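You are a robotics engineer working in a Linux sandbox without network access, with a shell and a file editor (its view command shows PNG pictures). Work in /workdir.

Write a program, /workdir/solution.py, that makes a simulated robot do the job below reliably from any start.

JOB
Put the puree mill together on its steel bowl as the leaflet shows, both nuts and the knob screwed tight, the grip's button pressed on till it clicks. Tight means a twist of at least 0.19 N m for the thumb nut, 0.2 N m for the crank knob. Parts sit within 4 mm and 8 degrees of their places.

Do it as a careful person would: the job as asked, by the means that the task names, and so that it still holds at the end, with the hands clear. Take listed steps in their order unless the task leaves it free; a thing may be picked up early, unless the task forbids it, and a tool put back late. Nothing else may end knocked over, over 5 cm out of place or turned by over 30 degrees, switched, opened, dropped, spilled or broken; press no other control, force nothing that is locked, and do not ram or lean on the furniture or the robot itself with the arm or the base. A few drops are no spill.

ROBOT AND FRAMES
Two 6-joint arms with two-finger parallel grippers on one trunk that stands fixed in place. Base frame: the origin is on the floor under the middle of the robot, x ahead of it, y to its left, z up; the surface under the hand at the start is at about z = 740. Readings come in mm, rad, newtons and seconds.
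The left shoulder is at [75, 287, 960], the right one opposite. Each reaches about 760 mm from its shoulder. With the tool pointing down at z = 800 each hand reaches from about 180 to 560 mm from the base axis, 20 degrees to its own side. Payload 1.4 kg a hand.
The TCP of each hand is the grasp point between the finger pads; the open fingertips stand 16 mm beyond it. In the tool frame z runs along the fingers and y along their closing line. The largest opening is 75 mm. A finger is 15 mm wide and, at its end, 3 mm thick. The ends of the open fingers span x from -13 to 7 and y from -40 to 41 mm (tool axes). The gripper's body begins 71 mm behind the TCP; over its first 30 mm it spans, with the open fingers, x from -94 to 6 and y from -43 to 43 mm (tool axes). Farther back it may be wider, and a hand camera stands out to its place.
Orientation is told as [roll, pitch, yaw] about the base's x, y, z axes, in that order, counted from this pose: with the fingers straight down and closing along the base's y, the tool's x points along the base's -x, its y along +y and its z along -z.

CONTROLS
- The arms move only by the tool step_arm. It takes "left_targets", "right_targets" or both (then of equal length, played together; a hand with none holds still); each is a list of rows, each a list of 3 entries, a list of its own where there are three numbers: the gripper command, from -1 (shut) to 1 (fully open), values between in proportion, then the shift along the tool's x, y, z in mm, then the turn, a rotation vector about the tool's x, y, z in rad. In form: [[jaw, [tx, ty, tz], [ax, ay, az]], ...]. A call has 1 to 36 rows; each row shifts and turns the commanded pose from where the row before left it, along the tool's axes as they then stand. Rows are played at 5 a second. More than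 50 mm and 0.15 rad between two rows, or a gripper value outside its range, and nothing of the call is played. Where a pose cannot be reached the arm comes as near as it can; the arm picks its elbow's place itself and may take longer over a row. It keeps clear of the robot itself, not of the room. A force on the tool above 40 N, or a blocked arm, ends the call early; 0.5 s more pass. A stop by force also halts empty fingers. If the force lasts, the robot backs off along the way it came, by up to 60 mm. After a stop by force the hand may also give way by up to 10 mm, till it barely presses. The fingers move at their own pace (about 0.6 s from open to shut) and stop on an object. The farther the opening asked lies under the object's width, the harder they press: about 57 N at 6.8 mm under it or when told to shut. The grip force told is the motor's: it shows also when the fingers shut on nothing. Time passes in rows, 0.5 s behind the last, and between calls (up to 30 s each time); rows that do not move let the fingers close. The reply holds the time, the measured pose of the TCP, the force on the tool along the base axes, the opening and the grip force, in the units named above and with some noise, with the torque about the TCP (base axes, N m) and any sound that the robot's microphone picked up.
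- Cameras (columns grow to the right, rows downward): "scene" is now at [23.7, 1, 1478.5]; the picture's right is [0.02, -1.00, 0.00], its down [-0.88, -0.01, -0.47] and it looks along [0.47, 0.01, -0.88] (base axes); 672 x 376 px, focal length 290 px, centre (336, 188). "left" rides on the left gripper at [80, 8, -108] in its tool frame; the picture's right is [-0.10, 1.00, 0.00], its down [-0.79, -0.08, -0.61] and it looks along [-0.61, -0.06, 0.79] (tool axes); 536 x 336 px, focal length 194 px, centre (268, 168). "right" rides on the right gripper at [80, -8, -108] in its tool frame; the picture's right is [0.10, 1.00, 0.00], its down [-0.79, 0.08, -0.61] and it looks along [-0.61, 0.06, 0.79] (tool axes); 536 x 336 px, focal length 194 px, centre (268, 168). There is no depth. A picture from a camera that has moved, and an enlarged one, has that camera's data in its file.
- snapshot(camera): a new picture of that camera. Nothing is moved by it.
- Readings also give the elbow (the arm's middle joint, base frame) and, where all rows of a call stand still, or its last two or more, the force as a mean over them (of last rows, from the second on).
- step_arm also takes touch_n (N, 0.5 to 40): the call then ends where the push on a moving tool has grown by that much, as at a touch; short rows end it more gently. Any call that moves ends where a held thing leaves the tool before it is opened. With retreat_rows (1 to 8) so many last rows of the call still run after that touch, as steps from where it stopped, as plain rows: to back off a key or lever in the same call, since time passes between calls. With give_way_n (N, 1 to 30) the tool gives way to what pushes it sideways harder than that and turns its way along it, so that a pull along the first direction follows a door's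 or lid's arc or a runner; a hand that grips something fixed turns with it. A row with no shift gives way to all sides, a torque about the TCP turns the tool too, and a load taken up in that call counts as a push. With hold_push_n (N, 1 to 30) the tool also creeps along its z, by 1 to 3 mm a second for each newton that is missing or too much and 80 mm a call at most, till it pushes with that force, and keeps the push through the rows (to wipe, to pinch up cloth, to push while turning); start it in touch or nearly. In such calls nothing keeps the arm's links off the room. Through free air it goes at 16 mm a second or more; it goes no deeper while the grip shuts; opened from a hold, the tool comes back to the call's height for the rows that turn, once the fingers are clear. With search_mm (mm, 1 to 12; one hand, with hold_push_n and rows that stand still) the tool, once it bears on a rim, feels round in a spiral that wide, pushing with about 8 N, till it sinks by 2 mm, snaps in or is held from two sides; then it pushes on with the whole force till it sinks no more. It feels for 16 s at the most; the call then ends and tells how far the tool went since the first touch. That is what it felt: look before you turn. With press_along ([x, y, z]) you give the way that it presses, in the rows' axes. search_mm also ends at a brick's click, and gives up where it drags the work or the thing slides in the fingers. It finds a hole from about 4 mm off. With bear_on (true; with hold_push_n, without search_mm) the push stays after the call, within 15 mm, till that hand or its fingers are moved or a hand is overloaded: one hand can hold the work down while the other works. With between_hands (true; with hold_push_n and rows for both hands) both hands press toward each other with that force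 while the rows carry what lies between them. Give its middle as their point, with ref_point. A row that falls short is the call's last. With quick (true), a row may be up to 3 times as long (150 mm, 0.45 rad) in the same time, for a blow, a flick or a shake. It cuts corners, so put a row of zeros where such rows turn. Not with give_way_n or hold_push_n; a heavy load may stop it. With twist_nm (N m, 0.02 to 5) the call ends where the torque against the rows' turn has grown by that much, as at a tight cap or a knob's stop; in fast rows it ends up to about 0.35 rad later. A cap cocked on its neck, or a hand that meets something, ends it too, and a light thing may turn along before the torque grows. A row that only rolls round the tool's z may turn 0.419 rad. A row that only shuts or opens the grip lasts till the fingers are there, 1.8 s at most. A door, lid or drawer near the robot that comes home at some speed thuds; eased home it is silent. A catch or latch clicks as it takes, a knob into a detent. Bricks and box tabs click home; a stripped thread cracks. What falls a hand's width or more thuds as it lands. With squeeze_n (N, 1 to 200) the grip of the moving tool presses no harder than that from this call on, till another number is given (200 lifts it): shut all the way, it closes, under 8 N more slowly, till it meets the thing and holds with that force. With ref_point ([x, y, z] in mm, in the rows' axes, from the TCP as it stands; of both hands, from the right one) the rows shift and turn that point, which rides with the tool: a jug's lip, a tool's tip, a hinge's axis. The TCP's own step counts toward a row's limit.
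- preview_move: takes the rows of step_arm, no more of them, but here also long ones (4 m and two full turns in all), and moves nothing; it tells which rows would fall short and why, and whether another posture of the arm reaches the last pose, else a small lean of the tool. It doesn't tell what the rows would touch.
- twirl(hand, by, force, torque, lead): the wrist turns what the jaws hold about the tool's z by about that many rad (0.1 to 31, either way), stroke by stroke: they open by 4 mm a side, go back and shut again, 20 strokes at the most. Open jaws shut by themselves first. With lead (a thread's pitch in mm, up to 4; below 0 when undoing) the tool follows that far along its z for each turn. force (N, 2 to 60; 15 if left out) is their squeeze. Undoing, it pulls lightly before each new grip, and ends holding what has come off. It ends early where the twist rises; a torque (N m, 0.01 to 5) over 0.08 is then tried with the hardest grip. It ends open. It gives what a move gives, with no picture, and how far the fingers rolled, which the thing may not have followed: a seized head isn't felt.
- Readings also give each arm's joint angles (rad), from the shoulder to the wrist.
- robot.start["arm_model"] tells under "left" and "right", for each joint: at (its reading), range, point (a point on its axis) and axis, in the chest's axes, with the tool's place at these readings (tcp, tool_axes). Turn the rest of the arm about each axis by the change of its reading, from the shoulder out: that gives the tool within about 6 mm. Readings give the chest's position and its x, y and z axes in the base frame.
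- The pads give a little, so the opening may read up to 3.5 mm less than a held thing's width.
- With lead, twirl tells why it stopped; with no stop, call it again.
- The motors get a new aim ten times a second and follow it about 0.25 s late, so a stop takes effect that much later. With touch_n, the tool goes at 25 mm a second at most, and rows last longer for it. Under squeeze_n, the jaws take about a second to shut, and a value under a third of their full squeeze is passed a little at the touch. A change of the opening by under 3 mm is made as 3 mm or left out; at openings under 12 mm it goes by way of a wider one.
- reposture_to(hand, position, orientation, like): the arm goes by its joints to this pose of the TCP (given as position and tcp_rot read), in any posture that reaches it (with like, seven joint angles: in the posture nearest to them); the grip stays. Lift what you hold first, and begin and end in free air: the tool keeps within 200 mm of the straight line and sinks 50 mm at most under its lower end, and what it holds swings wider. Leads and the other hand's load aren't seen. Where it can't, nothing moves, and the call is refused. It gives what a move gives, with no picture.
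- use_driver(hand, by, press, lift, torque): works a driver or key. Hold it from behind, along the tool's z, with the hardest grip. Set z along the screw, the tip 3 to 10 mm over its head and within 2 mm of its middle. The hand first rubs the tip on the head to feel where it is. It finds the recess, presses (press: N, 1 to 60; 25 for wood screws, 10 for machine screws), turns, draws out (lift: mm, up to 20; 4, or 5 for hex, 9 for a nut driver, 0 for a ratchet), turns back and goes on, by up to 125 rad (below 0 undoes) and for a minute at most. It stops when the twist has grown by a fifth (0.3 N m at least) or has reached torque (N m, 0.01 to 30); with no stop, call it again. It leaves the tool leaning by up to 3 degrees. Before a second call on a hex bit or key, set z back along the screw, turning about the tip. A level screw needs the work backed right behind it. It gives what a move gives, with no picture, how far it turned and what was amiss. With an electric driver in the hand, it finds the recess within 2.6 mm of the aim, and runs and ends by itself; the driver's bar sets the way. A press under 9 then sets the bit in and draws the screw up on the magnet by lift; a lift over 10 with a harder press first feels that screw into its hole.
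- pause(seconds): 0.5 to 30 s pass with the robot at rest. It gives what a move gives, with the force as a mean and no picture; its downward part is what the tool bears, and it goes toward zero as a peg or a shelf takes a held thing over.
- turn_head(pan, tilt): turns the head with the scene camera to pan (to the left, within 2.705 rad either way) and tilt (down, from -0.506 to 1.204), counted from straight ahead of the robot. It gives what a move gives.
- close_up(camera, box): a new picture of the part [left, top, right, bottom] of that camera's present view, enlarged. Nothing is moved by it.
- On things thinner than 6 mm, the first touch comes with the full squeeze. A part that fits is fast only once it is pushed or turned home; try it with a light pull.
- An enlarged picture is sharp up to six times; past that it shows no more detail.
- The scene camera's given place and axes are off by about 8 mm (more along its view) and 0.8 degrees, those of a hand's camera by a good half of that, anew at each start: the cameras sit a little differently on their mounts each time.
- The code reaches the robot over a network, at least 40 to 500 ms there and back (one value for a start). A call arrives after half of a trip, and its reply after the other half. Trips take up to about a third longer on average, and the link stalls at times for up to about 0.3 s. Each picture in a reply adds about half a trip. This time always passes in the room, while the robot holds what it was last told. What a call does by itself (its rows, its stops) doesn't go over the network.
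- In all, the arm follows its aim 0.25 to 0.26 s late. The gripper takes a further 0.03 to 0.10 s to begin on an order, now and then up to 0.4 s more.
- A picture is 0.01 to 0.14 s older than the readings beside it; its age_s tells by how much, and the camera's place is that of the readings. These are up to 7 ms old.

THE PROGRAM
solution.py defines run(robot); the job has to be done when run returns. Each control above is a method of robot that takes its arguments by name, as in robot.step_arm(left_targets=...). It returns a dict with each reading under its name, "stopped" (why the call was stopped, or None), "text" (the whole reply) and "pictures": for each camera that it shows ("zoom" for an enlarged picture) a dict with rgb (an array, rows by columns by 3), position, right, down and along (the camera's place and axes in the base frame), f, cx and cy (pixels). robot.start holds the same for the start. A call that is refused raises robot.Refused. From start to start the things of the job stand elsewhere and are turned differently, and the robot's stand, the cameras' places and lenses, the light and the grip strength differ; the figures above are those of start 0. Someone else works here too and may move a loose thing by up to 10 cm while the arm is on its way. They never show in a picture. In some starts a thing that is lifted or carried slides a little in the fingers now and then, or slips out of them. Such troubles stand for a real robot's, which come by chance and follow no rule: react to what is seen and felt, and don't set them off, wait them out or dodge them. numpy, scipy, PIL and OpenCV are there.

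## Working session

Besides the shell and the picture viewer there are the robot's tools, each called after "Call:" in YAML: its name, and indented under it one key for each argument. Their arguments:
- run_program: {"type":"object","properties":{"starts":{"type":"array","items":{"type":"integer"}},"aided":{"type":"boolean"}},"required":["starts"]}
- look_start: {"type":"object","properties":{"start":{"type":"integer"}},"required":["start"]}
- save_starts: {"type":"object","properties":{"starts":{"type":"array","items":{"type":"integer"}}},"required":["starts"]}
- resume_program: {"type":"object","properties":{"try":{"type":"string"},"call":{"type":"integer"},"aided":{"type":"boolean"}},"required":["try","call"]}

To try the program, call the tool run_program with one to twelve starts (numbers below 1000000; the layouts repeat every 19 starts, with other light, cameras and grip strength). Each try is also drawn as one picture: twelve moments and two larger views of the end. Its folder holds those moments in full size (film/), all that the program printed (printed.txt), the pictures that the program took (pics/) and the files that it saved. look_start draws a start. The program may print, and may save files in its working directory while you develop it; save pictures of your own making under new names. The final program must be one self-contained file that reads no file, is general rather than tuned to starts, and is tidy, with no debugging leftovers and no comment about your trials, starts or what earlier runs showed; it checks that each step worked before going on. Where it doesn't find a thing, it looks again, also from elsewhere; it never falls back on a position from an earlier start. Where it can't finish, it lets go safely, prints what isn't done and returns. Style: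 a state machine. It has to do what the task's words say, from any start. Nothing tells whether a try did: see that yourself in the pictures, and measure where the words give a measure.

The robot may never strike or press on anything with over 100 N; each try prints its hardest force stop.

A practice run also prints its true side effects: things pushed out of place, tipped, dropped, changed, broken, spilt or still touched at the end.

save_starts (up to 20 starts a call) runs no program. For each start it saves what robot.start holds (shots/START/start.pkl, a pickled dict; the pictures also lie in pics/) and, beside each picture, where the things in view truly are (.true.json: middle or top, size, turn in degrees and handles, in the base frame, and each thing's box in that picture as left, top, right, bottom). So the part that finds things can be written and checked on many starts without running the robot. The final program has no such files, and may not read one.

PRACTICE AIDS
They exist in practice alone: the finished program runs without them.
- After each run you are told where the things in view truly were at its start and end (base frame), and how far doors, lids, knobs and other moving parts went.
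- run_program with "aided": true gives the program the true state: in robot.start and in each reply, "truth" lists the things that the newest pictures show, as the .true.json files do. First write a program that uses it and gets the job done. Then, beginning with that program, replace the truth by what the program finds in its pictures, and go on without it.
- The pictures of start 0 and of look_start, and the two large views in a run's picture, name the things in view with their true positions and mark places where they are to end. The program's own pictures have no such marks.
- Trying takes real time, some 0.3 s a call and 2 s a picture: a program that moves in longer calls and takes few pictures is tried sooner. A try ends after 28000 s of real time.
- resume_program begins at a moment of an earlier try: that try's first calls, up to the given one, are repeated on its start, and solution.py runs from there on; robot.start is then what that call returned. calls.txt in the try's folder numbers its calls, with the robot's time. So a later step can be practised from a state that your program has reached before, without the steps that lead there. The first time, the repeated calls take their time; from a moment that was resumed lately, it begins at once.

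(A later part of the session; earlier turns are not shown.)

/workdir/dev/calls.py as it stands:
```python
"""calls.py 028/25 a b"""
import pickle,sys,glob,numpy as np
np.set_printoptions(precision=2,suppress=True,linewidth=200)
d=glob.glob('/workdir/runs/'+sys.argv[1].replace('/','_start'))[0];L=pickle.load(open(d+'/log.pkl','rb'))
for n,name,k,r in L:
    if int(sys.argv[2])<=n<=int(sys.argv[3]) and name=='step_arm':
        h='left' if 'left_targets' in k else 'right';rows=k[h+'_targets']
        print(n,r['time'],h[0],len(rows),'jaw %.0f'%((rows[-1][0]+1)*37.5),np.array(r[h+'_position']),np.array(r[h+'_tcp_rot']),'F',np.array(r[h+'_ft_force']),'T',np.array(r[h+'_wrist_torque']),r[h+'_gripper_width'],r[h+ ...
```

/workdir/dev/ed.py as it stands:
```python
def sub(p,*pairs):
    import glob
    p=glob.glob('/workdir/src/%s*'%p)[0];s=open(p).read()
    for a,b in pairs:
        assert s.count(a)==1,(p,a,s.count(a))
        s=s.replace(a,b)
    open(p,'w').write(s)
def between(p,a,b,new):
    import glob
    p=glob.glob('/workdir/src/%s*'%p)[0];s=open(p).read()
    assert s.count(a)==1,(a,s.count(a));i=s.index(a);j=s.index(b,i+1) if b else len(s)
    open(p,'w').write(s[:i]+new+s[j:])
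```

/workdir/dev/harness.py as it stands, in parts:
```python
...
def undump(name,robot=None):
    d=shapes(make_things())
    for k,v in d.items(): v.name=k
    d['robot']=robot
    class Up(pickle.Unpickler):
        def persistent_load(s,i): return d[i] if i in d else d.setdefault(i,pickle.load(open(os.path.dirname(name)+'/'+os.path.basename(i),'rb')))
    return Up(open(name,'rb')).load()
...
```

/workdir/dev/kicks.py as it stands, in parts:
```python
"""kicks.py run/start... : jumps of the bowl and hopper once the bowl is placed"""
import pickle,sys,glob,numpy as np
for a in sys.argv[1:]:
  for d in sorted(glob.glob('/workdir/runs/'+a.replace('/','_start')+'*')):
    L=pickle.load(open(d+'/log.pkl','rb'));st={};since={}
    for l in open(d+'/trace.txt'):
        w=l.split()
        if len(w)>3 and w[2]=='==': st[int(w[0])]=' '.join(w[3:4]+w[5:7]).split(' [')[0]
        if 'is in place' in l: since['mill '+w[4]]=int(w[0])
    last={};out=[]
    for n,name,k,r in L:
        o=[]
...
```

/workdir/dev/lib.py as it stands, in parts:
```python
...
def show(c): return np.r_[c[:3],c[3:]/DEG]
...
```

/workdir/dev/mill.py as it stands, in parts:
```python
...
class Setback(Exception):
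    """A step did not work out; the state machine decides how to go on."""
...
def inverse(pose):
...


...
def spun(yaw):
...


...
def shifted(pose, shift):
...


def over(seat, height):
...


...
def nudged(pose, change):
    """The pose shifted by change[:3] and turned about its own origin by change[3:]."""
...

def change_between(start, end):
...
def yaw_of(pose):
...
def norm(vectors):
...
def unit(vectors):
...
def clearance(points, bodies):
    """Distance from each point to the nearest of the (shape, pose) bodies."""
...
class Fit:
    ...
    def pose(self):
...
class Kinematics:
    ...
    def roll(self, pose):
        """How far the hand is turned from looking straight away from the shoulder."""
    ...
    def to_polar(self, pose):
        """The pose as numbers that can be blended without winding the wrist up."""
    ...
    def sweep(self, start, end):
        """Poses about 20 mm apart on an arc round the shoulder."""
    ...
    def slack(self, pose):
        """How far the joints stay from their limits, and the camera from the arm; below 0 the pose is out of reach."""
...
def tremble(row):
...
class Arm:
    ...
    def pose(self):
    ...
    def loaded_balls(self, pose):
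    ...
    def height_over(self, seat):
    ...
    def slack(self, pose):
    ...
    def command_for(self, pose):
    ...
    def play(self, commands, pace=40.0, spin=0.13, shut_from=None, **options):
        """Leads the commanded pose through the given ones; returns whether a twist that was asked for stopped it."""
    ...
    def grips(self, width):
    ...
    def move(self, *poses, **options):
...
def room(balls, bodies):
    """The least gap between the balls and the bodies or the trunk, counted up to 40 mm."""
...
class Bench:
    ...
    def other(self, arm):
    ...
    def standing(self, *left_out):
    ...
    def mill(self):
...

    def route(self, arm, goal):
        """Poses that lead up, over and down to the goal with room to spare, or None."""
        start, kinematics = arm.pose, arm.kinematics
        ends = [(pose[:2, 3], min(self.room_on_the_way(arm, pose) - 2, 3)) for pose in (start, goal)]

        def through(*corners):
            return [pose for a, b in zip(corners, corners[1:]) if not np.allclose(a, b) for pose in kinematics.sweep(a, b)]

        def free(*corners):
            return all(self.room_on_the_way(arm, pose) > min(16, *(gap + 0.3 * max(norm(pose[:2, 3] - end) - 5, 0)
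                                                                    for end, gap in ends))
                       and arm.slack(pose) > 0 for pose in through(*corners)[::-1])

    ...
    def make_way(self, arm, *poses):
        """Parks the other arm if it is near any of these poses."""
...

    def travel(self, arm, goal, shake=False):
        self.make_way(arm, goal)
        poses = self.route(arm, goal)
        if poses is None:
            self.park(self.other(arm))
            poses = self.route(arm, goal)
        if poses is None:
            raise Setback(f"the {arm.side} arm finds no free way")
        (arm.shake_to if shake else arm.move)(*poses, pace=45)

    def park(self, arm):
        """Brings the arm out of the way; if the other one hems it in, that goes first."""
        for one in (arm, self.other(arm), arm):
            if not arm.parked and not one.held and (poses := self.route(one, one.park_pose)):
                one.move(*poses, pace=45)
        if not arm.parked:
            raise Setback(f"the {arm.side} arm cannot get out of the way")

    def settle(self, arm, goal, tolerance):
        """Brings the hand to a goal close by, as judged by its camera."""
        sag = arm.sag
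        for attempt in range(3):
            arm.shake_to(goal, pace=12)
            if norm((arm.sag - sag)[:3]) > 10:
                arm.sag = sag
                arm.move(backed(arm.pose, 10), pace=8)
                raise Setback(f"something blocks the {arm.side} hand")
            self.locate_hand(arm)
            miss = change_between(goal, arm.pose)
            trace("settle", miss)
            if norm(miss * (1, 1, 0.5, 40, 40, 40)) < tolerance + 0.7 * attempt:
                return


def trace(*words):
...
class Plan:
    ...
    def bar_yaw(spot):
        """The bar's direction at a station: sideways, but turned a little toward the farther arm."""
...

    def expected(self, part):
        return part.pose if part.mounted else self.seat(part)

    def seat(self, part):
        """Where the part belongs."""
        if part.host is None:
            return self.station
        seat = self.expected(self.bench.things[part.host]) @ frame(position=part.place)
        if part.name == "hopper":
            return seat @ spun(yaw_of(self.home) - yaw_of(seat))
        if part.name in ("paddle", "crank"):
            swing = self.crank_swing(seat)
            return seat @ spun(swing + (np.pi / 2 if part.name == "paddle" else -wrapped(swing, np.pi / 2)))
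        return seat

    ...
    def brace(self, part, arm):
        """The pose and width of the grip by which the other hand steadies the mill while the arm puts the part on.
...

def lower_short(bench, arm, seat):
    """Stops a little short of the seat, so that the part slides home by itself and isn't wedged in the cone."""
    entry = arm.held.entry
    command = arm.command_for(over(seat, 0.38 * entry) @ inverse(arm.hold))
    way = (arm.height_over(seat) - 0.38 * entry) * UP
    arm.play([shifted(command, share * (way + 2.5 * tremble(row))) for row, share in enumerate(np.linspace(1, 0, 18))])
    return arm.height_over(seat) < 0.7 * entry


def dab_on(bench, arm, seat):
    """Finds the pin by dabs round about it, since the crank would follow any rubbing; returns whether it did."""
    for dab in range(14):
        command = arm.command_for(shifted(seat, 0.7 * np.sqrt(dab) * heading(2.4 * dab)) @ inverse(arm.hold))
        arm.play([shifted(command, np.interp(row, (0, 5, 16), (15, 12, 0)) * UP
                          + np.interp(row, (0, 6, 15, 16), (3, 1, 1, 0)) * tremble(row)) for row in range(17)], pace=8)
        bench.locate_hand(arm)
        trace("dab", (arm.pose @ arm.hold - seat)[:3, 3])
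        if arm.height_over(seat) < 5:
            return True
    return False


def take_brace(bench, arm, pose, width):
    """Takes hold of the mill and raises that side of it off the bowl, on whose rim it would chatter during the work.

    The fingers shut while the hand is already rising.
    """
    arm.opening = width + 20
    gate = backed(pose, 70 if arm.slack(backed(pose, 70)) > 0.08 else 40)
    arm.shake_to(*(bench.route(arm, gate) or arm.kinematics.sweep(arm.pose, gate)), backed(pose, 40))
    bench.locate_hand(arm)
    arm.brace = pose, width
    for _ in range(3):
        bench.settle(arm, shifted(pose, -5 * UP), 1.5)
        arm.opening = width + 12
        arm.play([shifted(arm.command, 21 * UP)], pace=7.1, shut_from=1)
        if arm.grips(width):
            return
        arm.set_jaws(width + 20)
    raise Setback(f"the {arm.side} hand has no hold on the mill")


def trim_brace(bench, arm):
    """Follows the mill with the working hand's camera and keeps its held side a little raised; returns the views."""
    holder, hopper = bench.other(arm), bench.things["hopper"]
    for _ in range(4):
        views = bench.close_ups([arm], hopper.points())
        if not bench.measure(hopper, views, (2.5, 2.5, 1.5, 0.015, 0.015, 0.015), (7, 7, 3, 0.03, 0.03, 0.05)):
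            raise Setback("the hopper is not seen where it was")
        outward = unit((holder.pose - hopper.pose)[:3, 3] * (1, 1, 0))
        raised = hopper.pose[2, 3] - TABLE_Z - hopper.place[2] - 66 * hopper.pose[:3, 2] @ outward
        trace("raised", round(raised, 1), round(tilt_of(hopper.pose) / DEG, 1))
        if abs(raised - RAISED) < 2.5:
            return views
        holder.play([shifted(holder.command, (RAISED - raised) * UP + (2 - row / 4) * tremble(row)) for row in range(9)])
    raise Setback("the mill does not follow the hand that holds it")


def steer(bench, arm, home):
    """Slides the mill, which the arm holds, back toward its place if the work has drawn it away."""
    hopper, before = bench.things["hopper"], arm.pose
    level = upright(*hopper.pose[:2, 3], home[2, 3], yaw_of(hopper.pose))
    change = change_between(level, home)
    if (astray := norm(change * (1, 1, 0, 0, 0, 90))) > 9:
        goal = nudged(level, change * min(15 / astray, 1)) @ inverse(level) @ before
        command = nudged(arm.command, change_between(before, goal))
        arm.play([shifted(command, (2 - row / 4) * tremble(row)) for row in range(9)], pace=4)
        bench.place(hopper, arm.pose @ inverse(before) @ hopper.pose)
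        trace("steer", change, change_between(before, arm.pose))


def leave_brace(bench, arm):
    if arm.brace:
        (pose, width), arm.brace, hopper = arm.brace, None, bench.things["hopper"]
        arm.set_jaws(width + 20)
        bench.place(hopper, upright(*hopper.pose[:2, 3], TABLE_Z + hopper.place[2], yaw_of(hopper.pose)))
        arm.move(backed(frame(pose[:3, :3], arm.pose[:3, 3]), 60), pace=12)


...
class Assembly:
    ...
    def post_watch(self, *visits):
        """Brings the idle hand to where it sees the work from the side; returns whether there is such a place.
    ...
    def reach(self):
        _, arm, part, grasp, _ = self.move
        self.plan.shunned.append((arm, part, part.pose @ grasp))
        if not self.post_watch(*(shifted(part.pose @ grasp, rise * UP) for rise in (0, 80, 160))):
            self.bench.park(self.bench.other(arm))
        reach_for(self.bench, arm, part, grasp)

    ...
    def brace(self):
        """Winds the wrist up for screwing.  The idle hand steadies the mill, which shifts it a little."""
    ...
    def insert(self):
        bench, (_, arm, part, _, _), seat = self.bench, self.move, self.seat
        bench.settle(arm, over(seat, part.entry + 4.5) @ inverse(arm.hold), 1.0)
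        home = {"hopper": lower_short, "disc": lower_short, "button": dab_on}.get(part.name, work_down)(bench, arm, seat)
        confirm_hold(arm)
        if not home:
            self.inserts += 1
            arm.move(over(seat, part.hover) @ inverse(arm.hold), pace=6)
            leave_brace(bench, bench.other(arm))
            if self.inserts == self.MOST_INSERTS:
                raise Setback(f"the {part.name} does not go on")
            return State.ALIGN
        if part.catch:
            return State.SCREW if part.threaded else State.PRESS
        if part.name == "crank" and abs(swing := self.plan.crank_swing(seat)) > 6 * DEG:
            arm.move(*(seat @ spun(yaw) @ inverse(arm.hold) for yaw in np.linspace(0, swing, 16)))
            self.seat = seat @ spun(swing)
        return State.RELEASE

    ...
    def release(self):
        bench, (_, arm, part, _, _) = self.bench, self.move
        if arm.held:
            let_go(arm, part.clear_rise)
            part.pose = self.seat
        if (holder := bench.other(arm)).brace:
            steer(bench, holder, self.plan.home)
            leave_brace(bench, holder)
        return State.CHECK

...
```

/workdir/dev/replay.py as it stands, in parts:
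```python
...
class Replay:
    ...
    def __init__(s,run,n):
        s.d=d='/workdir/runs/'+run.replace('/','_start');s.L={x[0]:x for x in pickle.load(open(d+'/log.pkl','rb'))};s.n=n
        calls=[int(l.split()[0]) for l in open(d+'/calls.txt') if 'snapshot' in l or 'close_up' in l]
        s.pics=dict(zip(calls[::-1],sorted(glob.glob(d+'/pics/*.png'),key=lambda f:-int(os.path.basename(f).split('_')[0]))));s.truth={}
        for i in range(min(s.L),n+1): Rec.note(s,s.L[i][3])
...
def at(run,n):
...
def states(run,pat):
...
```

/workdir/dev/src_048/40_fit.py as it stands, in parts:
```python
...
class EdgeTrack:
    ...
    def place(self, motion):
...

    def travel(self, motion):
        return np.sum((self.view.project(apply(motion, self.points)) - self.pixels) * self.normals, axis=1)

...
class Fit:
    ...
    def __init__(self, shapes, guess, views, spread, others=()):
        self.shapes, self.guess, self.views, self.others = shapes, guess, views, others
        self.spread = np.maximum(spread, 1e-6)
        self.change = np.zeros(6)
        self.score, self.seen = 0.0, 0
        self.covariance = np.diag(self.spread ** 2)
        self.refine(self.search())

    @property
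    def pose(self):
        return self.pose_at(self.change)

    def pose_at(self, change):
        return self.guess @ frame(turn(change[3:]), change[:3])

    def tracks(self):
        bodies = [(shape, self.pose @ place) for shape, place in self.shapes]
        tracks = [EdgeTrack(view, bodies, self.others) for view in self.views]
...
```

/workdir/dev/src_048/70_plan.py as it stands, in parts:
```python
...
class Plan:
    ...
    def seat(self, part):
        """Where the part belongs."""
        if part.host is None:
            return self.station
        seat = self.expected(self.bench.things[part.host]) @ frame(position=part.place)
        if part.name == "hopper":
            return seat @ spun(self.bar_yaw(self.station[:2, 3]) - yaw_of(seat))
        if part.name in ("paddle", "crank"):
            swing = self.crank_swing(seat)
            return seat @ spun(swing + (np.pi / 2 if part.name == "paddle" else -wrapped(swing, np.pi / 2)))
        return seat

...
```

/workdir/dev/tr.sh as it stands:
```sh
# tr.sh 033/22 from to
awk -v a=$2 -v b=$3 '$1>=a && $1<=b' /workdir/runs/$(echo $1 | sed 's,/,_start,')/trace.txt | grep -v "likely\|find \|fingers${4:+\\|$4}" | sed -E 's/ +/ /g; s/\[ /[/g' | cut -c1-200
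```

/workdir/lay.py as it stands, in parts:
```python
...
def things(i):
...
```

```bash
cd /workdir; sh dev/tr.sh 049/105 40 55 'look' | head -14; echo; sh dev/tr.sh 049/106 168 200 'look' | head -30; python3 dev/kicks.py 049/106 049/107 049/108 | cut -c1-1700
```

```text
43 83 == CHOOSE
43 83 == RELOCATE left left nut 4.8 [484.57 -1.2 760.9 -0.27 0. -0.21 -0. ] [333.39 0.04 760.9 0.48 -0. -0.21 -0. ]
50 99 measure left nut True [(0.78, 230)] [0.11 0.14 0. -0. 0. -0. ] [236.23 -153.49 740. ] 6.0 T[235.0, -154.0] z[740.0, 754.0] yaw-121.0 tilt0
53 108 settle [-0.21 1.38 -0.54 0. 0. 0. ]
54 109 grips left True 26 24.6 59.5
55 111 ## Setback: the right arm cannot get out of the way.
55 111 == RECOVER
55 111 ## Setback: the right arm cannot get out of the way.
55 111 == RECOVER
55 111 ## Setback: the right arm cannot get out of the way.
55 111 == RECOVER
55 111 ## Setback: the right arm cannot get out of the way.
55 111 == RECOVER
55 111 ## Setback: the right arm cannot get out of the way.

173 400 measure hopper True [(0.78, 1046)] [-0. 0.04 0. 0. 0. 0.03] [471.36 287.8 740. ] 110.6 T[470.0, 288.0] z[740.0, 824.0] yaw111.0 tilt0
175 406 settle [1.48 0.44 1.63 0. -0.01 0. ]
176 408 grips left True 4.5 3.4 51.5
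177 409 == ALIGN left hopper
178 416 grips left True 4.5 3.4 50.7
182 416 hold hopper True [(0.65, 1588)] [-2.16 0.47 -3.11 0.3 1.54 -0.27] [323.45 13.88 830.99] 69.5 T[325.0, 13.0] z[828.0, 918.0] yaw70.0 tilt2
182 416 measure bowl True [(0.5, 679), (0.5, 679)] [0.11 -0.11 0.09 -0. 0. 0. ] [328.4 15.16 740.09] -15.0 T[329.0, 14.0] z[740.0, 814.0] yaw162.0 tilt0
182 416 == INSERT left hopper
184 423 settle [0.54 0.49 0.32 -0. 0. -0. ]
185 428 grips left True 4.5 3.4 50.9
186 430 == ALIGN left hopper
187 434 grips left True 4.5 3.4 51.4
191 434 hold hopper True [(0.67, 1590)] [-0.17 0.03 0.02 0.05 -0. -0.18] [328.61 14.75 834.28] 70.0 T[329.0, 14.0] z[834.0, 918.0] yaw70.0 tilt0
191 434 measure bowl True [(0.56, 832)] [-0.12 0.01 -0.07 -0. -0. 0. ] [328.28 15.17 740.02] -15.0 T[329.0, 14.0] z[740.0, 814.0] yaw162.0 tilt0
191 434 == INSERT left hopper
193 441 settle [0.46 0.18 -0.15 -0. -0. -0. ]
194 445 grips left True 4.5 3.4 50.9
195 447 == ALIGN left hopper
196 451 grips left True 4.5 3.4 51.0
200 451 hold hopper True [(0.68, 1589)] [-0.03 -0.02 0.08 -0.02 0.05 0.03] [328.67 13.64 836.33] 69.9 T[329.0, 13.0] z[836.0, 921.0] yaw70.0 tilt0
200 451 measure bowl True [(0.56, 852)] [0.06 0.28 -0.1 -0. 0. 0. ] [328.34 15.44 739.92] -15.0 T[329.0, 14.0] z[740.0, 814.0] yaw162.0 tilt0
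200 451 == INSERT left hopper
049_start106 309 BRACE paddle h[0,2,10,1,1]; 315 BRACE paddle h[0,0,-4,0,0]; 330 RELEASE paddle h[1,1,-4,0,-1]; 359 BRACE spring b[0,2,0,0,0] h[0,1,5,-1,2]; 372 RELEASE spring h[0,1,-3,0,-3]; 405 BRACE collar b[-4,-6,0,0,0] h[-4,-6,5,0,2]; 418 RELEASE collar b[2,2,4,1,3] h[4,5,1,0,1]; 419 RELEASE collar b[-1,-3,-4,-1,-3] h[-4,-7,-4,0,-4]; 449 BRACE bar b[-5,-7,0,0,0] h[-5,-7,5,-1,2]; 452 INSERT bar h[0,0,-2,0,1]; 460 RELEASE bar b[2,5,1,-2,1] h[5,8,1,1,1]; 461 RELEASE bar h[-4,-4,-4,0,-4]; 493 BRACE left nut b[-4,-6,0,0,0] h[-3,-6,4,-1,2]; 569 RELEASE left nut b[2,1,3,1,3] h[4,2,0,1,0]; 570 RELEASE left nut b[-1,-1,-3,0,-3] h[-5,-4,-3,1,-3]; 604 BRACE right nut h[1,2,3,0,2]; 677 RELEASE right nut b[0,2,0,0,0] h[2,4,0,0,-1]; 678 RELEASE right nut h[0,0,-2,0,-1]; 744 BRACE knob b[-4,-6,0,-1,0] h[-4,-7,3,-2,2]; 919 RELEASE knob b[4,3,2,-1,2] h[5,5,0,3,0]; 920 RELEASE knob b[-1,-1,-2,0,-2] h[-3,-4,-2,0,-2]; 990 BRACE button b[0,2,0,0,0] h[0,3,2,0,2]; 1015 RELEASE button b[4,12,0,1,0] h[3,11,2,0,2]; 1016 RELEASE button h[1,1,-4,0,-4]
049_start107 243 BRACE paddle b[-2,4,0,-1,0] h[-2,4,8,1,1]; 246 RECOVER h[0,0,-8,0,-1]; 284 BRACE paddle b[-1,3,0,0,0] h[-3,2,9,-1,1]; 287 RECOVER h[1,-1,-9,1,-1]; 323 BRACE paddle b[-3,5,0,0,0] h[-3,6,7,1,2]; 326 BRACE paddle h[0,0,-2,0,0]; 339 RELEASE paddle b[1,-1,3,0,3] h[3,-6,-2,-1,1]; 340 RELEASE paddle b[-1,1,-3,0,-3] h[-3,7,-3,0,-3]; 372 BRACE spring b[-5,7,0,0,0] h[-5,6,4,0,2]; 384 RELEASE spring b[2,-3,4,0,4] h[5,-6,1,0,1]; 385 RELEASE spring b[-1,3,-4,0,-4] h[-6,8,-4,0,-4]; 419 BRACE collar b[-1,-3,0,0,0] h[0,-4,3,0,2]; 433 RELEASE collar b[1,-5,0,0,0] h[2,-8,10,0,0]; 434 RELEASE collar h[-1,4,-12,-1,-2]; 466 BRACE bar b[0,-3,0,0,0] h[0,-3,4,0,3]; 469 RECOVER h[0,-1,-4,0,-3]; 507 BRACE bar b[0,-2,0,0,0] h[0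,-1,5,1,2]; 534 RELEASE bar h[0,-2,-3,0,-3]; 569 BRACE left nut b[0,-2,0,0,0] h[0,-1,5,0,1]; 653 RELEASE left nut h[0,-2,-3,0,-3]; 689 BRACE right nut b[-4,5,0,0,0] h[-3,6,4,1,2]; 761 RELEASE right nut b[1,0,2,0,1] h[5,-1,-1,-1,-1]; 762 RELEASE right nut b[-1,0,-2,-1,-1] h[-5,3,-2,-1,-2]; 823 BRACE knob b[-5,7,0,1,0] h[-3,6,2,2,2]; 826 BRACE knob b[-2,3,0,0,0] h[-2,3,1,0,1]; 1035 RELEASE knob b[3,-5,2,1,1] h[6,-7,0,-1,0]; 1036 RELEASE knob b[-1,1,-2,0,-1] h[-3,3,-2,0,-1]; 1105 BRACE button b[0,-2,0,0,0] h[0,-2,2,0,2]; 1139 INSERT button h[0,-1,-2,0,-2]; 1152 BRACE button b[0,-4,0,0,0] h[-1,-2,4,-1,3]; 1171 RELEASE button b[1,-5,0,1,0] h[3,-5,0,2,1]; 1172 RELEASE button h[0,-2,-4,1,-4]
049_start108 190 RELEASE disc h[0,0,0,-5,0]; 219 BRACE paddle b[-1,2,0,0,0] h[-1,4,7,0,1]; 238 RELEASE paddle h[1,-2,-2,5,0]; 239 RELEASE paddle h[-1,1,-2,0,-2]; 271 BRACE spring b[-4,6,0,0,0] h[-3,6,4,1,2]; 282 RELEASE spring b[-5,-8,0,-5,0] h[-2,-9,1,-2,1]; 283 RELEASE spring h[-2,2,-4,0,-4]; 314 BRACE collar b[-3,6,0,0,0] h[-4,4,4,0,2]; 327 RELEASE collar b[1,-1,2,-1,1] h[3,-4,1,1,2]; 328 RELEASE collar b[-1,1,-2,0,-1] h[-3,5,-4,0,-4]; 365 BRACE bar b[0,-3,0,1,0] h[-1,-4,4,0,2]; 387 RELEASE bar b[2,-5,0,1,0] h[5,-4,4,1,0]; 388 RELEASE bar h[-1,-1,-7,1,-3]; 421 BRACE left nut b[0,-2,0,0,0] h[0,-2,6,0,1]; 495 RELEASE left nut h[2,1,0,0,0]; 496 RELEASE left nut h[-1,-2,-4,0,-3]; 531 BRACE right nut b[-4,6,0,0,0] h[-3,5,5,0,2]; 602 RELEASE right nut b[1,1,1,-2,1] h[5,-1,1,-2,0]; 603 RELEASE right nut h[-5,4,-4,-2,-3]; 675 BRACE knob b[-3,6,0,1,0] h[-1,5,2,2,2]; 854 RELEASE knob b[2,-3,2,1,2] h[5,-5,1,-2,1]; 855 RELEASE knob b[-1,1,-2,-1,-2] h[-3,4,-2,0,-2]; 923 BRACE button b[0,-3,0,1,0] h[-1,-4,2,1,2]; 941 RELEASE button b[1,-5,0,1,0] h[3,-4,2,0,1]; 942 RELEASE button h[-1,-2,-4,2,-3]
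```

```bash
cd /workdir/dev; cat > t1.py <<'E'
from replay import *
_ls=mill.lower_short
for run in ('049/106','049/107','049/108'):
    for n in states(run,'== INSERT.*(hopper|disc)'):
        st,A=at(run,n);arm=A.move.arm
        def ls(b,arm,seat):
            h=arm.height_over(seat);r=_ls(b,arm,seat);print(run,n,arm.held.name,round(h,1),(arm.pose@arm.hold-seat)[:3,3],r);raise KeyError
        mill.lower_short=ls
        try: A.insert()
        except KeyError: pass
st,A=at('049/105',55);b=A.bench;L,R=b.arms
def what(b,arm,pose):
    balls,o=arm.loaded_balls(pose),b.other(arm)
    d={t.name:np.min(clearance(balls[:,:3],[t.body])-balls[:,3]) for t in b.standing()}
    ob=o.balls(o.read,o.opening);D=cdist(balls[:,:3],ob[:,:3])-balls[:,3:]-ob[:,3];i,j=np.unravel_index(D.argmin(),D.shape)
    d.update({'trunk':room(balls,[]),f'arm{i-len(balls)},{j-len(ob)}':D.min()-10,'table':np.min(balls[:,2]-balls[:,3])-740})
    n=min(d,key=d.get);return f'{n} {d[n]:.0f} s{arm.slack(pose):.2f}'
print(L.kinematics.to_polar(L.pose),R.kinematics.to_polar(R.pose),R.pose[:3,3],R.parked,R.kinematics.to_polar(R.park_pose))
print([what(b,R,p) for p in R.kinematics.sweep(R.pose,R.park_pose)[::2]])
print([what(b,L,shifted(L.pose,z*UP)) for z in range(0,200,20)])
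tool=A.move.goal@inverse(L.hold)
print([what(b,L,shifted(tool,z*UP)) for z in range(20,200,20)])
print(R.kinematics.balls(R.pose)[:3],L.kinematics.balls(L.pose))
E
python3 t1.py; python3 calls.py 049/105 43 49 | cut -c1-100
```

```text
049/106 182 hopper 18.7 [-0.18 -1.98 10.21] False
049/106 191 hopper 18.4 [ 0.23 -1.64 10.14] False
049/106 200 hopper 19.1 [ 0.22 -0.26  9.86] False
049/106 209 hopper 19.5 [ 1.16 -0.47  9.85] False
049/106 246 hopper 18.7 [ 0.41 -1.07  8.33] True
049/106 271 disc 43.2 [-0.09  1.07 18.45] True
049/107 183 hopper 17.6 [-0.17 -0.83  7.07] True
049/107 210 disc 42.6 [-0.04  0.38 16.93] True
049/108 153 hopper 19.6 [0.2  0.35 8.01] True
049/108 183 disc 40.8 [ 1.13  1.53 16.9 ] True
[479.4   -1.2  781.09  -0.27  -0.01  -0.19  -0.  ] [ 160.94    1.32 1029.32   -0.74    0.     -0.73   -0.  ] [  99.78 -144.03 1029.32] False [ 237.67   -1.32 1000.      0.09    0.      0.      0.  ]
['arm-94,-7 11 s0.22', 'arm-94,-6 -5 s0.27', 'arm-230,-4 -14 s0.30', 'arm-210,-4 -27 s0.32', 'arm-262,-3 -49 s0.33', 'arm-194,-3 -30 s0.33', 'arm-292,-1 -24 s0.33', 'arm-290,-1 -13 s0.32', 'arm-278,-1 14 s0.31', 'trunk 40 s0.29', 'trunk 40 s0.27', 'trunk 40 s0.25', 'trunk 40 s0.23', 'trunk 40 s0.20', 'trunk 40 s0.17', 'trunk 40 s0.14', 'trunk 40 s0.11']
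['trunk 19 s0.76', 'trunk 20 s0.70', 'arm-67,-94 20 s0.64', 'arm-64,-93 15 s0.58', 'arm-64,-93 6 s0.51', 'arm-64,-93 2 s0.43', 'arm-64,-93 5 s0.31', 'arm-63,-93 9 s0.17', 'arm-63,-93 2 s0.03', 'arm-62,-93 -44 s-1.00']
['table 23 s0.95', 'hopper 39 s0.97', 'trunk 40 s1.00', 'trunk 40 s0.94', 'trunk 40 s0.86', 'trunk 40 s0.79', 'trunk 40 s0.71', 'trunk 40 s0.63', 'trunk 40 s0.55']
[[  92.45 -440.26 1166.93   90.  ]
 [  81.79 -394.03 1184.1    90.  ]
 [  71.13 -347.81 1201.28   70.  ]] [[ 145.61   77.61 1108.42   90.  ]
 [ 162.71   33.13 1091.83   90.  ]
 [ 179.81  -11.35 1075.24   70.  ]
 [ 196.91  -55.83 1058.66   50.  ]
 [ 214.01 -100.31 1042.07   45.  ]
 [ 231.11 -144.79 1025.48   45.  ]
 [ 236.05 -157.62  952.78   45.  ]
 [ 255.44 -208.06  963.     45.  ]]
43 83.4 l 2 jaw 42 [354.4 388.8 772. ] [ 0.01 -0.01  0.49] F [ 0.8  0.9 -1. ] T [ 0.04 -0.03 -0.03] 
44 87.8 r 4 jaw 75 [ 105.3 -151.4 1025.8] [-0.03 -0.66  0.66] F [ 2.  -1.2 -3.5] T [0.04 0.05 0.07] 
45 88.6 r 1 jaw 75 [ 105.1 -151.6 1025.6] [-0.03 -0.66  0.65] F [ 0.8 -0.2 -2.1] T [ 0.01 -0.01  0.0
46 89.3 l 1 jaw 42 [354.4 388.9 771.8] [ 0.01 -0.01  0.49] F [-0.8 -0.5 -0.2] T [ 0.   -0.06 -0.03] 
47 97.3 l 36 jaw 42 [ 231.7 -151.6  782.6] [ 0.01 -0.22 -1.49] F [-0.4  2.8  0.7] T [ 0.04  0.01 -0.
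48 98.8 l 5 jaw 42 [ 232.  -151.7  783. ] [ 0.01 -0.22 -1.49] F [ 0.2 -0.3 -0.5] T [ 0.02 -0.02  0. 
```

```bash
cd /workdir/dev; cat > e1.py <<'E'
from ed import *
between('80','def lower_short','def dab_on','''def lower_short(bench, arm, seat):
    """Stops a little short of the seat, so that the part slides home by itself and isn't wedged in the cone."""
    entry = arm.held.entry
    for height in (entry / 4, entry / 4 - 4):
        command = arm.command_for(over(seat, height) @ inverse(arm.hold))
        way = (arm.command - command)[:3, 3]
        arm.play([shifted(command, share * (way + 2.5 * tremble(row))) for row, share in enumerate(np.linspace(1, 0, 18))])
        trace("short", arm.height_over(seat))
        if arm.height_over(seat) < 0.7 * entry:
            return True
    return False


''')
between('80','def steer','def leave_brace','')
sub('80',('''    The fingers shut while the hand is already rising.
    """
''','''    The fingers shut while the hand is already rising, and a push inward makes up for the arm's drawing back.
    """
    hopper, inward = bench.things["hopper"], unit(pose[:3, 2] * (1, 1, 0))
    rise = 21 * UP + (3 + 5 * np.cos(arm.kinematics.roll(pose))) * inward
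'''),('''        arm.play([shifted(arm.command, 21 * UP)], pace=7.1, shut_from=1)
        if arm.grips(width):
''','''        arm.play([shifted(arm.command, rise)], pace=norm(rise) / 2.9, shut_from=1)
        if arm.grips(width):
            bench.place(hopper, nudged(hopper.pose, np.r_[RAISED * UP, 1.5 * DEG * np.cross(UP, inward)]))
'''),('(2.5, 2.5, 1.5, 0.015, 0.015, 0.015), (7, 7, 3, 0.03, 0.03, 0.05)','(2.5, 2.5, 2, 0.015, 0.015, 0.015), (6, 6, 4, 0.03, 0.03, 0.04)'))
between('70','    @property\n    def home','    def expected','')
sub('70',('spun(yaw_of(self.home) - yaw_of(seat))','spun(self.bar_yaw(self.station[:2, 3]) - yaw_of(seat))'))
sub('90',('''        if (holder := bench.other(arm)).brace:
            steer(bench, holder, self.plan.home)
            leave_brace(bench, holder)
''','''        leave_brace(bench, bench.other(arm))
'''),('''        if not self.post_watch(*(shifted''','''        across = part.pose[1, 3] * SIDES[arm.side] < -90
        if across or not self.post_watch(*(shifted'''))
sub('60',('def route(self, arm, goal):','def route(self, arm, goal, spare=16):'),('> min(16, *(gap','> min(spare, *(gap'))
between('60','    def travel','    def settle','''    def travel(self, arm, goal, shake=False):
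        self.make_way(arm, goal)
        if not (poses := self.route(arm, goal)):
            self.withdraw(self.other(arm))
            poses = self.route(arm, goal) or self.route(arm, goal, spare=2)
        if not poses:
            raise Setback(f"the {arm.side} arm finds no free way")
        (arm.shake_to if shake else arm.move)(*poses, pace=45)

    def withdraw(self, arm, spare=16):
        if not arm.parked and not arm.held and (poses := self.route(arm, arm.park_pose, spare)):
            arm.move(*poses, pace=45)

    def park(self, arm):
        """Brings the arm out of the way; if the other one hems it in, that goes first."""
        for spare, one in itertools.product((16, 2), (arm, self.other(arm), arm)):
            if not arm.parked:
                self.withdraw(one, spare)
        if not arm.parked:
            raise Setback(f"the {arm.side} arm cannot get out of the way")

''')
E
python3 e1.py; cat ../src/40_fit.py; for s in 106 107 108; do grep -A12 "== BRACE" ../runs/049_start$s/trace.txt | grep "measure hopper" | sed -E 's/ +/ /g' | cut -c1-140; done | head -50
```

```text
# ---------------------------------------------------------------- fitting shapes to pictures

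class EdgeTrack:
    """The edges of some bodies as one view shows them, and the picture's edges near them."""

    def __init__(self, view, bodies, others=()):
        eye = view.pose[:3, 3]
        points, tangents = [], []
        for shape, pose in bodies:
            local_points, local_tangents = shape.edges_from(apply(inverse(pose), eye))
            points.append(apply(pose, local_points))
            tangents.append(local_tangents @ pose[:3, :3].T)
        points, tangents = np.vstack(points), np.vstack(tangents)
        keep = view.shows(view.project(points), 3) & ((points - eye) @ view.pose[:3, 2] > 20)
        keep[keep] = in_sight(points[keep], eye, [*bodies, *others])
        self.view, self.points, self.tangents = view, points[keep], tangents[keep]
        self.scale = view.f / max(np.median((points - eye) @ view.pose[:3, 2]), 30)
        self.pixels = self.normals = self.offsets = self.strengths = None

    def place(self, motion):
        points = apply(motion, self.points)
        self.pixels = self.view.project(points)
        along = unit(self.view.project(points + 0.1 * self.tangents @ motion[:3, :3].T) - self.pixels)
        self.normals = along[:, ::-1] * (1, -1)

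    def shift_scores(self, motion, step, radius):
        """How much edge the points meet under each shift in the picture, by up to radius steps of so many pixels."""
        self.place(motion)
        maps, size = self.view.edge_maps(step, radius), 2 * radius + 1
        sectors = np.round(np.arctan2(self.normals[:, 1], self.normals[:, 0]) / (np.pi / 8)).astype(int) % 8
        cells = np.round((self.pixels + 0.5) / step - 0.5).astype(int)
        inside = np.flatnonzero(np.all((cells >= 0) & (cells + size <= maps[0].shape[::-1]), axis=1))
        stride = len(inside) // 250 + 1
        scores = np.zeros((size, size), np.float32)
        for sector, (col, row) in zip(sectors[inside[::stride]].tolist(), cells[inside[::stride]].tolist()):
            scores += maps[sector][row:row + size, col:col + size]
        return scores * stride

    def scan(self, motion, radius):
        """Notes the picture's edges that cross each point's normal within so many pixels."""
        self.place(motion)
        steps = np.arange(-np.ceil(radius) - 2, np.ceil(radius) + 2.1, 0.5)
        along = self.normals[:, ::-1] * (1, -1)
        lines = []
        for side in (-1.5, 0, 1.5):
            spots = ((self.pixels + side * along)[:, None] + self.normals[:, None] * steps[:, None]).astype(np.float32)
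            lines.append(cv2.remap(self.view.smooth, spots, None, cv2.INTER_CUBIC, borderMode=cv2.BORDER_REPLICATE))
        colours = np.mean(lines, axis=0)
        slope = norm(colours[:, 2:] - colours[:, :-2])
        crosswise = norm(lines[2] - lines[0])[:, 2:-2] / 3
        before, at, after = slope[:, :-2], slope[:, 1:-1], slope[:, 2:]
        peaks = (at >= before) & (at > after) & (at > 0.4 * ndimage.maximum_filter1d(at, 13, axis=1))
        self.offsets = steps[2:-2] + 0.5 * np.clip(peak_offset(before, at, after), -1, 1)
        self.strengths = peaks * edge_strength(np.maximum(at - 1.5 * crosswise, 0), colours[:, 2:-2].mean(axis=2))

    def travel(self, motion):
        return np.sum((self.view.project(apply(motion, self.points)) - self.pixels) * self.normals, axis=1)

    def pull(self, motion, tolerance):
        """For each point, the way to its likeliest edge in pixels and how much that counts."""
        gaps = self.offsets - self.travel(motion)[:, None]
        weights = self.strengths * np.exp(-0.5 * (gaps / tolerance) ** 2)
        best = (np.arange(len(gaps)), weights.argmax(axis=1))
        return gaps[best], weights[best]


class Fit:
    """The pose at which a group of shapes best matches the edges in some views.

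    shapes are (shape, pose within the group); spread gives the expected error of the guess along and about
    its own axes; others are bodies that may be in the way.
    """

    EDGE_NOISE = 1.5

    def __init__(self, shapes, guess, views, spread, others=()):
        self.shapes, self.guess, self.views, self.others = shapes, guess, views, others
        self.spread = np.maximum(spread, 1e-6)
        self.change = np.zeros(6)
        self.score, self.seen = 0.0, 0
        self.covariance = np.diag(self.spread ** 2)
        self.refine(self.search())

    @property
    def pose(self):
        return self.pose_at(self.change)

    def pose_at(self, change):
        return self.guess @ frame(turn(change[3:]), change[:3])

    def tracks(self):
        bodies = [(shape, self.pose @ place) for shape, place in self.shapes]
        tracks = [EdgeTrack(view, bodies, self.others) for view in self.views]
        return [track for track in tracks if len(track.points) >= 8], inverse(self.pose)

    def search(self):
        """Tries poses on a grid that spans twice the spread; returns the grid's pitch."""
        size = max(norm(apply(place, shape.points)).max() for shape, place in self.shapes)
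        pitch = float(np.clip(size / 50, 0.7, 2.0))
        steps = np.array([pitch] * 3 + [2 * pitch / size] * 3)
        marks = [step * np.arange(-count, count + 1) for step, count in zip(steps, np.round(2 * self.spread / steps))]
        shifts = np.array(list(itertools.product(*marks[:3])))
        best, best_change, tracks = 0.0, self.change, None
        for rotation in itertools.product(*marks[3:]):
            if tracks is None or norm(rotation - self.change[3:]) > 0.35:
                self.change = np.r_[0, 0, 0, rotation]
                tracks, back = self.tracks()
            motion = self.pose_at(np.r_[0, 0, 0, rotation]) @ back
            total = np.zeros(len(shifts))
            for track in tracks:
                step = max(1, round(pitch * track.scale))
                radius = int(norm(shifts[0]) * track.scale / step / 4 + 1) * 5
                middle = apply(motion, track.points.mean(axis=0))
                cells = (track.view.project(middle + shifts @ self.guess[:3, :3].T) - track.view.project(middle)) / step
                total += ndimage.map_coordinates(track.shift_scores(motion, step, radius), radius + cells.T[::-1], order=1)
            total *= 1 - 0.02 * (norm(shifts / self.spread[:3]) ** 2 + norm(rotation / self.spread[3:]) ** 2)
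            if total.max() > best:
                best, best_change = total.max(), np.r_[shifts[total.argmax()], rotation]
        self.change = best_change
        return pitch

    def refine(self, tolerance):
        for stage in ((1.0, 1.0, 0.7, 0.7, 0.5, 0.35), (0.25, 0.1, 0.0, 0.0)):
            tracks, back = self.tracks()
            if not tracks:
                return
            for track in tracks:
                track.scan(np.eye(4), 2.5 * (0.8 + stage[0] * tolerance * track.scale))
            for share in stage:
                weights = self.improve(tracks, back, share * tolerance)
        self.score, self.seen = weights.mean(), len(weights)

    def improve(self, tracks, back, tolerance):
        """One weighted least-squares step toward the edges."""
        information, gradient = np.eye(6), -self.change / self.spread
        motion, all_weights = self.pose @ back, []
        for track in tracks:
            gaps, weights = track.pull(motion, 0.8 + tolerance * track.scale)
            slopes = np.column_stack([track.travel(self.pose_at(self.change + step) @ back)
                                      for step in np.diag(1e-3 * self.spread)])
            slopes = (slopes - track.travel(motion)[:, None]) / (1e-3 * self.EDGE_NOISE)
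            information += slopes.T @ (slopes * weights[:, None])
            gradient += slopes.T @ (gaps * weights) / self.EDGE_NOISE
            all_weights.append(weights)
        self.change = self.change + np.linalg.solve(information, gradient) * self.spread
        self.covariance = np.linalg.inv(information) * np.outer(self.spread, self.spread)
        return np.concatenate(all_weights)


311 675 measure hopper True [(0.78, 660)] [ 1.07 2.48 8.84 1.01 -0.66 -1.6 ] [328.27 17.7 809.15] 68.2 T[328.0, 16.0] z[807.0, 896.0] yaw71.
314 679 measure hopper True [(0.83, 574)] [ 0.76 -0.78 -0.97 -0.08 -0.19 -0.4 ] [329.02 16.92 808.19] 67.8 T[329.0, 15.0] z[806.0, 895.0] ya
317 682 measure hopper True [(0.84, 489)] [-0.62 0.2 -4.09 0.06 -0.04 -0.01] [328.41 17.11 804.09] 67.8 T[329.0, 15.0] z[803.0, 891.0] yaw71
361 764 measure hopper True [(0.7, 727)] [-0.55 2.65 4.75 1.66 -0.35 -0.59] [328.44 19.23 804.74] 69.9 T[329.0, 17.0] z[802.0, 892.0] yaw70.
407 840 measure hopper True [(0.7, 850)] [-3.99 -7.16 4.4 -2.05 0.7 -0.28] [324.51 11.99 804.59] 69.8 T[325.0, 13.0] z[800.0, 893.0] yaw70.0
451 918 measure hopper True [(0.77, 607)] [-4.48 -7.19 5.19 -1.41 1.09 -0.67] [319.43 3.58 805.15] 68.4 T[320.0, 3.0] z[801.0, 893.0] yaw69.
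451 918 measure hopper True [(0.83, 554)] [-0.01 0. 0. -0. -0. -0.02] [319.42 3.58 805.15] 68.3 T[320.0, 3.0] z[801.0, 893.0] yaw69.0 tilt2
495 995 measure hopper True [(0.72, 348)] [-3.76 -5.2 3.88 0.04 0.13 -0.69] [317.23 2.39 803.88] 68.8 T[318.0, 1.0] z[801.0, 892.0] yaw69.0 
495 995 measure hopper True [(0.69, 361)] [-0. -0.05 -0. -0. 0. -0.02] [317.23 2.34 803.88] 68.8 T[318.0, 1.0] z[801.0, 892.0] yaw69.0 tilt2
606 1191 measure hopper True [(0.7, 744)] [ 0.51 3.36 2.69 2.17 -0.3 -0.33] [316.1 2.15 802.75] 69.4 T[317.0, 0.0] z[798.0, 891.0] yaw70.0 t
606 1191 measure hopper True [(0.76, 658)] [ 0. 0. 0. 0. 0. -0.02] [316.1 2.15 802.75] 69.4 T[317.0, 0.0] z[798.0, 891.0] yaw70.0 tilt2
746 1441 measure hopper True [(0.71, 402)] [-3.58 -6.43 2.33 -1.04 1.3 0.49] [311.82 -2.62 802.6 ] 67.2 T[313.0, -3.0] z[798.0, 892.0] yaw67
992 1791 measure hopper True [(0.7, 728)] [ 1.25 3.36 1.59 1.29 -1.29 0.72] [316.46 2. 801.7 ] 67.9 T[316.0, 0.0] z[798.0, 890.0] yaw68.0 ti
245 514 measure hopper False [(0.31, 885), (0.31, 897)] [0. 0. 0. 0. 0. 0.] [333.98 -31.23 800.01] 108.0 T[336.0, -26.0] z[806.0, 894.0] yaw
286 602 measure hopper False [(0.34, 780), (0.34, 791)] [0. 0. 0. 0. 0. 0.] [332.2 -27.01 800. ] 108.3 T[333.0, -24.0] z[807.0, 895.0] yaw10
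325 687 measure hopper True [(0.33, 885), (0.44, 826)] [ 0.59 7.95 6.19 2.74 -2.27 1.24] [330.86 -17.91 806.19] 109.7 T[331.0, -19.0] z[804.
328 691 measure hopper True [(0.59, 816)] [-2.35 -0.56 -1.15 -0.47 1.76 0.09] [328.51 -18.48 805.03] 109.7 T[331.0, -19.0] z[802.0, 893.0] y
374 774 measure hopper True [(0.75, 694)] [-4.96 6.88 4.55 1.63 1.28 0.49] [321.6 -12.25 804.6 ] 109.0 T[326.0, -12.0] z[800.0, 893.0] yaw10
421 859 measure hopper True [(0.68, 700)] [ 0.09 -2.73 2.58 -1.7 -0.95 0.16] [321.04 -16.07 802.68] 109.2 T[325.0, -14.0] z[800.0, 890.0] ya
468 946 measure hopper False [(0.35, 622), (0.37, 623)] [0. 0. 0. 0. 0. 0.] [322.35 -19.36 800.01] 108.1 T[326.0, -21.0] z[799.0, 892.0] yaw
509 1030 measure hopper True [(0.74, 629)] [-0.02 -2.43 5.63 -1.8 -0.58 0.48] [322.9 -25.59 805.53] 108.5 T[326.0, -23.0] z[801.0, 893.0] ya
512 1034 measure hopper True [(0.78, 548)] [-0.87 -0.78 -1.31 -0.11 -0.46 0.35] [322.03 -26.38 804.21] 108.9 T[325.0, -24.0] z[799.0, 892.0]
512 1034 measure hopper True [(0.78, 560)] [-0.01 -0.01 0. 0. -0. -0. ] [322.02 -26.38 804.21] 108.9 T[325.0, -24.0] z[799.0, 892.0] yaw108.
571 1154 measure hopper True [(0.72, 375)] [ 0.69 -2.37 4.05 -1.59 -0.86 -0.71] [323.06 -29.27 804.1 ] 107.8 T[326.0, -27.0] z[802.0, 891.0]
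571 1154 measure hopper True [(0.83, 355)] [-0.02 -0.01 -0. 0. -0. -0.04] [323.04 -29.28 804.1 ] 107.8 T[326.0, -27.0] z[802.0, 891.0] yaw10
691 1366 measure hopper True [(0.7, 508)] [-4.44 7.77 3.89 1.89 1.39 -0.28] [316.69 -22.36 804.04] 108.9 T[322.0, -22.0] z[799.0, 893.0] yaw
691 1366 measure hopper True [(0.72, 497)] [-0. 0.15 0. 0. -0.01 0.16] [316.69 -22.21 804.05] 109.0 T[322.0, -22.0] z[799.0, 893.0] yaw109.0
825 1595 measure hopper True [(0.61, 363)] [-2.98 8.23 -0.12 0.54 -0.47 1.7 ] [314.06 -15.23 800.07] 109.8 T[317.0, -14.0] z[798.0, 890.0] y
828 1598 measure hopper True [(0.78, 411)] [-3.99 4.18 2.58 1.3 1.58 0.32] [310.08 -11.04 802.65] 110.1 T[315.0, -11.0] z[797.0, 893.0] yaw1
1107 1969 measure hopper True [(0.75, 538)] [ 0.68 -3.58 2.78 -1.34 -0.5 -0.72] [312.54 -19.3 802.91] 107.2 T[316.0, -17.0] z[799.0, 890.0] 
1154 2071 measure hopper True [(0.74, 643)] [ 1.05 -4.17 4.52 -2.74 -0.84 -0.5 ] [312.28 -23.14 804.52] 106.7 T[315.0, -20.0] z[798.0, 893.0
1157 2075 measure hopper True [(0.76, 619)] [-0.2 -0.22 -0.34 0.14 -0.11 -0.06] [312.08 -23.36 804.18] 106.6 T[315.0, -20.0] z[798.0, 893.0]
221 501 measure hopper True [(0.72, 575)] [-1.84 4.22 6.68 1.17 0.34 0.45] [338.25 -53.65 806.82] 97.7 T[339.0, -54.0] z[804.0, 893.0] yaw-8
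224 505 measure hopper True [(0.77, 507)] [-0.23 0.32 -0.47 0.08 -0.02 0.04] [338.02 -53.33 806.35] 97.7 T[338.0, -54.0] z[804.0, 893.0] yaw
227 509 measure hopper True [(0.76, 503)] [ 0.16 -0.13 -1.46 -0.03 -0.02 0.06] [338.18 -53.46 804.89] 97.8 T[338.0, -54.0] z[802.0, 891.0] y
273 604 measure hopper True [(0.65, 833)] [-4.42 7.87 4.26 1.72 1.08 0.83] [333.95 -47.49 804.34] 103.0 T[335.0, -49.0] z[799.0, 893.0] yaw-
316 688 measure hopper True [(0.63, 890)] [-4.58 4.39 3.47 1.63 0.68 0.22] [326. -49.74 803.58] 100.8 T[326.0, -51.0] z[799.0, 892.0] yaw-79
367 796 measure hopper True [(0.77, 639)] [-0.91 -5.2 4.14 -1.85 -0.52 -0.13] [326.17 -54.27 804.35] 101.3 T[326.0, -53.0] z[800.0, 892.0] y
367 796 measure hopper True [(0.8, 613)] [-0. -0. 0. 0. -0. -0.] [326.16 -54.27 804.35] 101.3 T[326.0, -53.0] z[800.0, 892.0] yaw-78.0 tilt2
423 924 measure hopper True [(0.78, 343)] [ 0.33 -2.87 5.26 -1.4 -0.7 -0.31] [329.38 -62.04 805.16] 103.0 T[329.0, -61.0] z[803.0, 893.0] ya
423 924 measure hopper True [(0.84, 359)] [-0. -0.11 0. 0. -0. -0.03] [329.38 -62.15 805.16] 102.9 T[329.0, -61.0] z[803.0, 893.0] yaw-76.0 
533 1148 measure hopper True [(0.8, 464)] [-4.45 6.12 4.74 1.6 1.07 -1.14] [324.73 -57.21 804.83] 103.0 T[326.0, -58.0] z[801.0, 892.0] yaw-
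533 1148 measure hopper True [(0.77, 489)] [ 0.01 -0.01 -0. 0.01 -0.01 0.31] [324.73 -57.22 804.83] 103.3 T[326.0, -58.0] z[801.0, 892.0] ya
677 1438 measure hopper True [(0.72, 492)] [0.79 2.19 2.37 1.66 1.17 0.66] [321.73 -47.89 802.6 ] 103.4 T[323.0, -49.0] z[798.0, 891.0] yaw-
925 1858 measure hopper True [(0.75, 816)] [ 0.33 -4.03 2.83 -1.66 -0.77 -0.38] [322.46 -54.59 802.77] 102.1 T[322.0, -54.0] z[799.0, 890.0]
```

```bash
cd /workdir/dev; cat > t1.py <<'E'
from replay import *
import re
for run in ('049/107','049/106','049/108'):
    d='/workdir/runs/'+run.replace('/','_start')
    for n in states(run,'== BRACE'):
        st,A=at(run,n);arm=A.move.arm;pose,_=A.plan.brace(A.move.part,arm);inward=unit(pose[:3,2]*(1,1,0))
        f=min(x for x in glob.glob(d+'/ck/f*_hopper.pkl') if int(os.path.basename(x)[1:5])>n)
        F=undump(f)[0];g=A.bench.things['hopper'].pose
        g=nudged(g,np.r_[4.5*UP,1.5*DEG*np.cross(UP,inward)]);o=[];t=time.time()
        for sp in ((2.5,2.5,2,.015,.015,.015),(6,6,4,.03,.03,.04)):
            a=Fit(F.shapes,g,F.views,sp,F.others);b=Fit(F.shapes,a.pose,F.views,(2.5,2.5,2,.015,.015,.015),F.others);o+=[a.score,b.score]
        if min(o)<.6: print(run,n,A.move.part.name,np.array(o),show(change_between(g,b.pose)),round(time.time()-t,1))
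E
python3 t1.py
```

```text
049/107 279 paddle [0.59 0.59 0.59 0.59] [-3.41  3.    4.54 -0.43  0.22 -0.44] 1.8
049/107 365 spring [0.44 0.49 0.76 0.76] [-5.03  6.99 -0.    0.28  0.85  0.56] 1.4
049/107 815 knob [0.39 0.42 0.81 0.78] [-4.9   9.48 -2.58  0.11  0.57  0.02] 1.1
049/106 304 paddle [0.35 0.36 0.78 0.78] [ 1.04  2.47  4.42 -0.39 -0.09 -2.42] 1.5
049/106 444 bar [0.26 0.83 0.83 0.83] [-4.58 -7.22  0.7  -0.04  0.64 -0.68] 1.5
049/108 214 paddle [0.49 0.72 0.71 0.72] [-1.83  4.26  2.28 -0.27  0.13  0.53] 1.5
```

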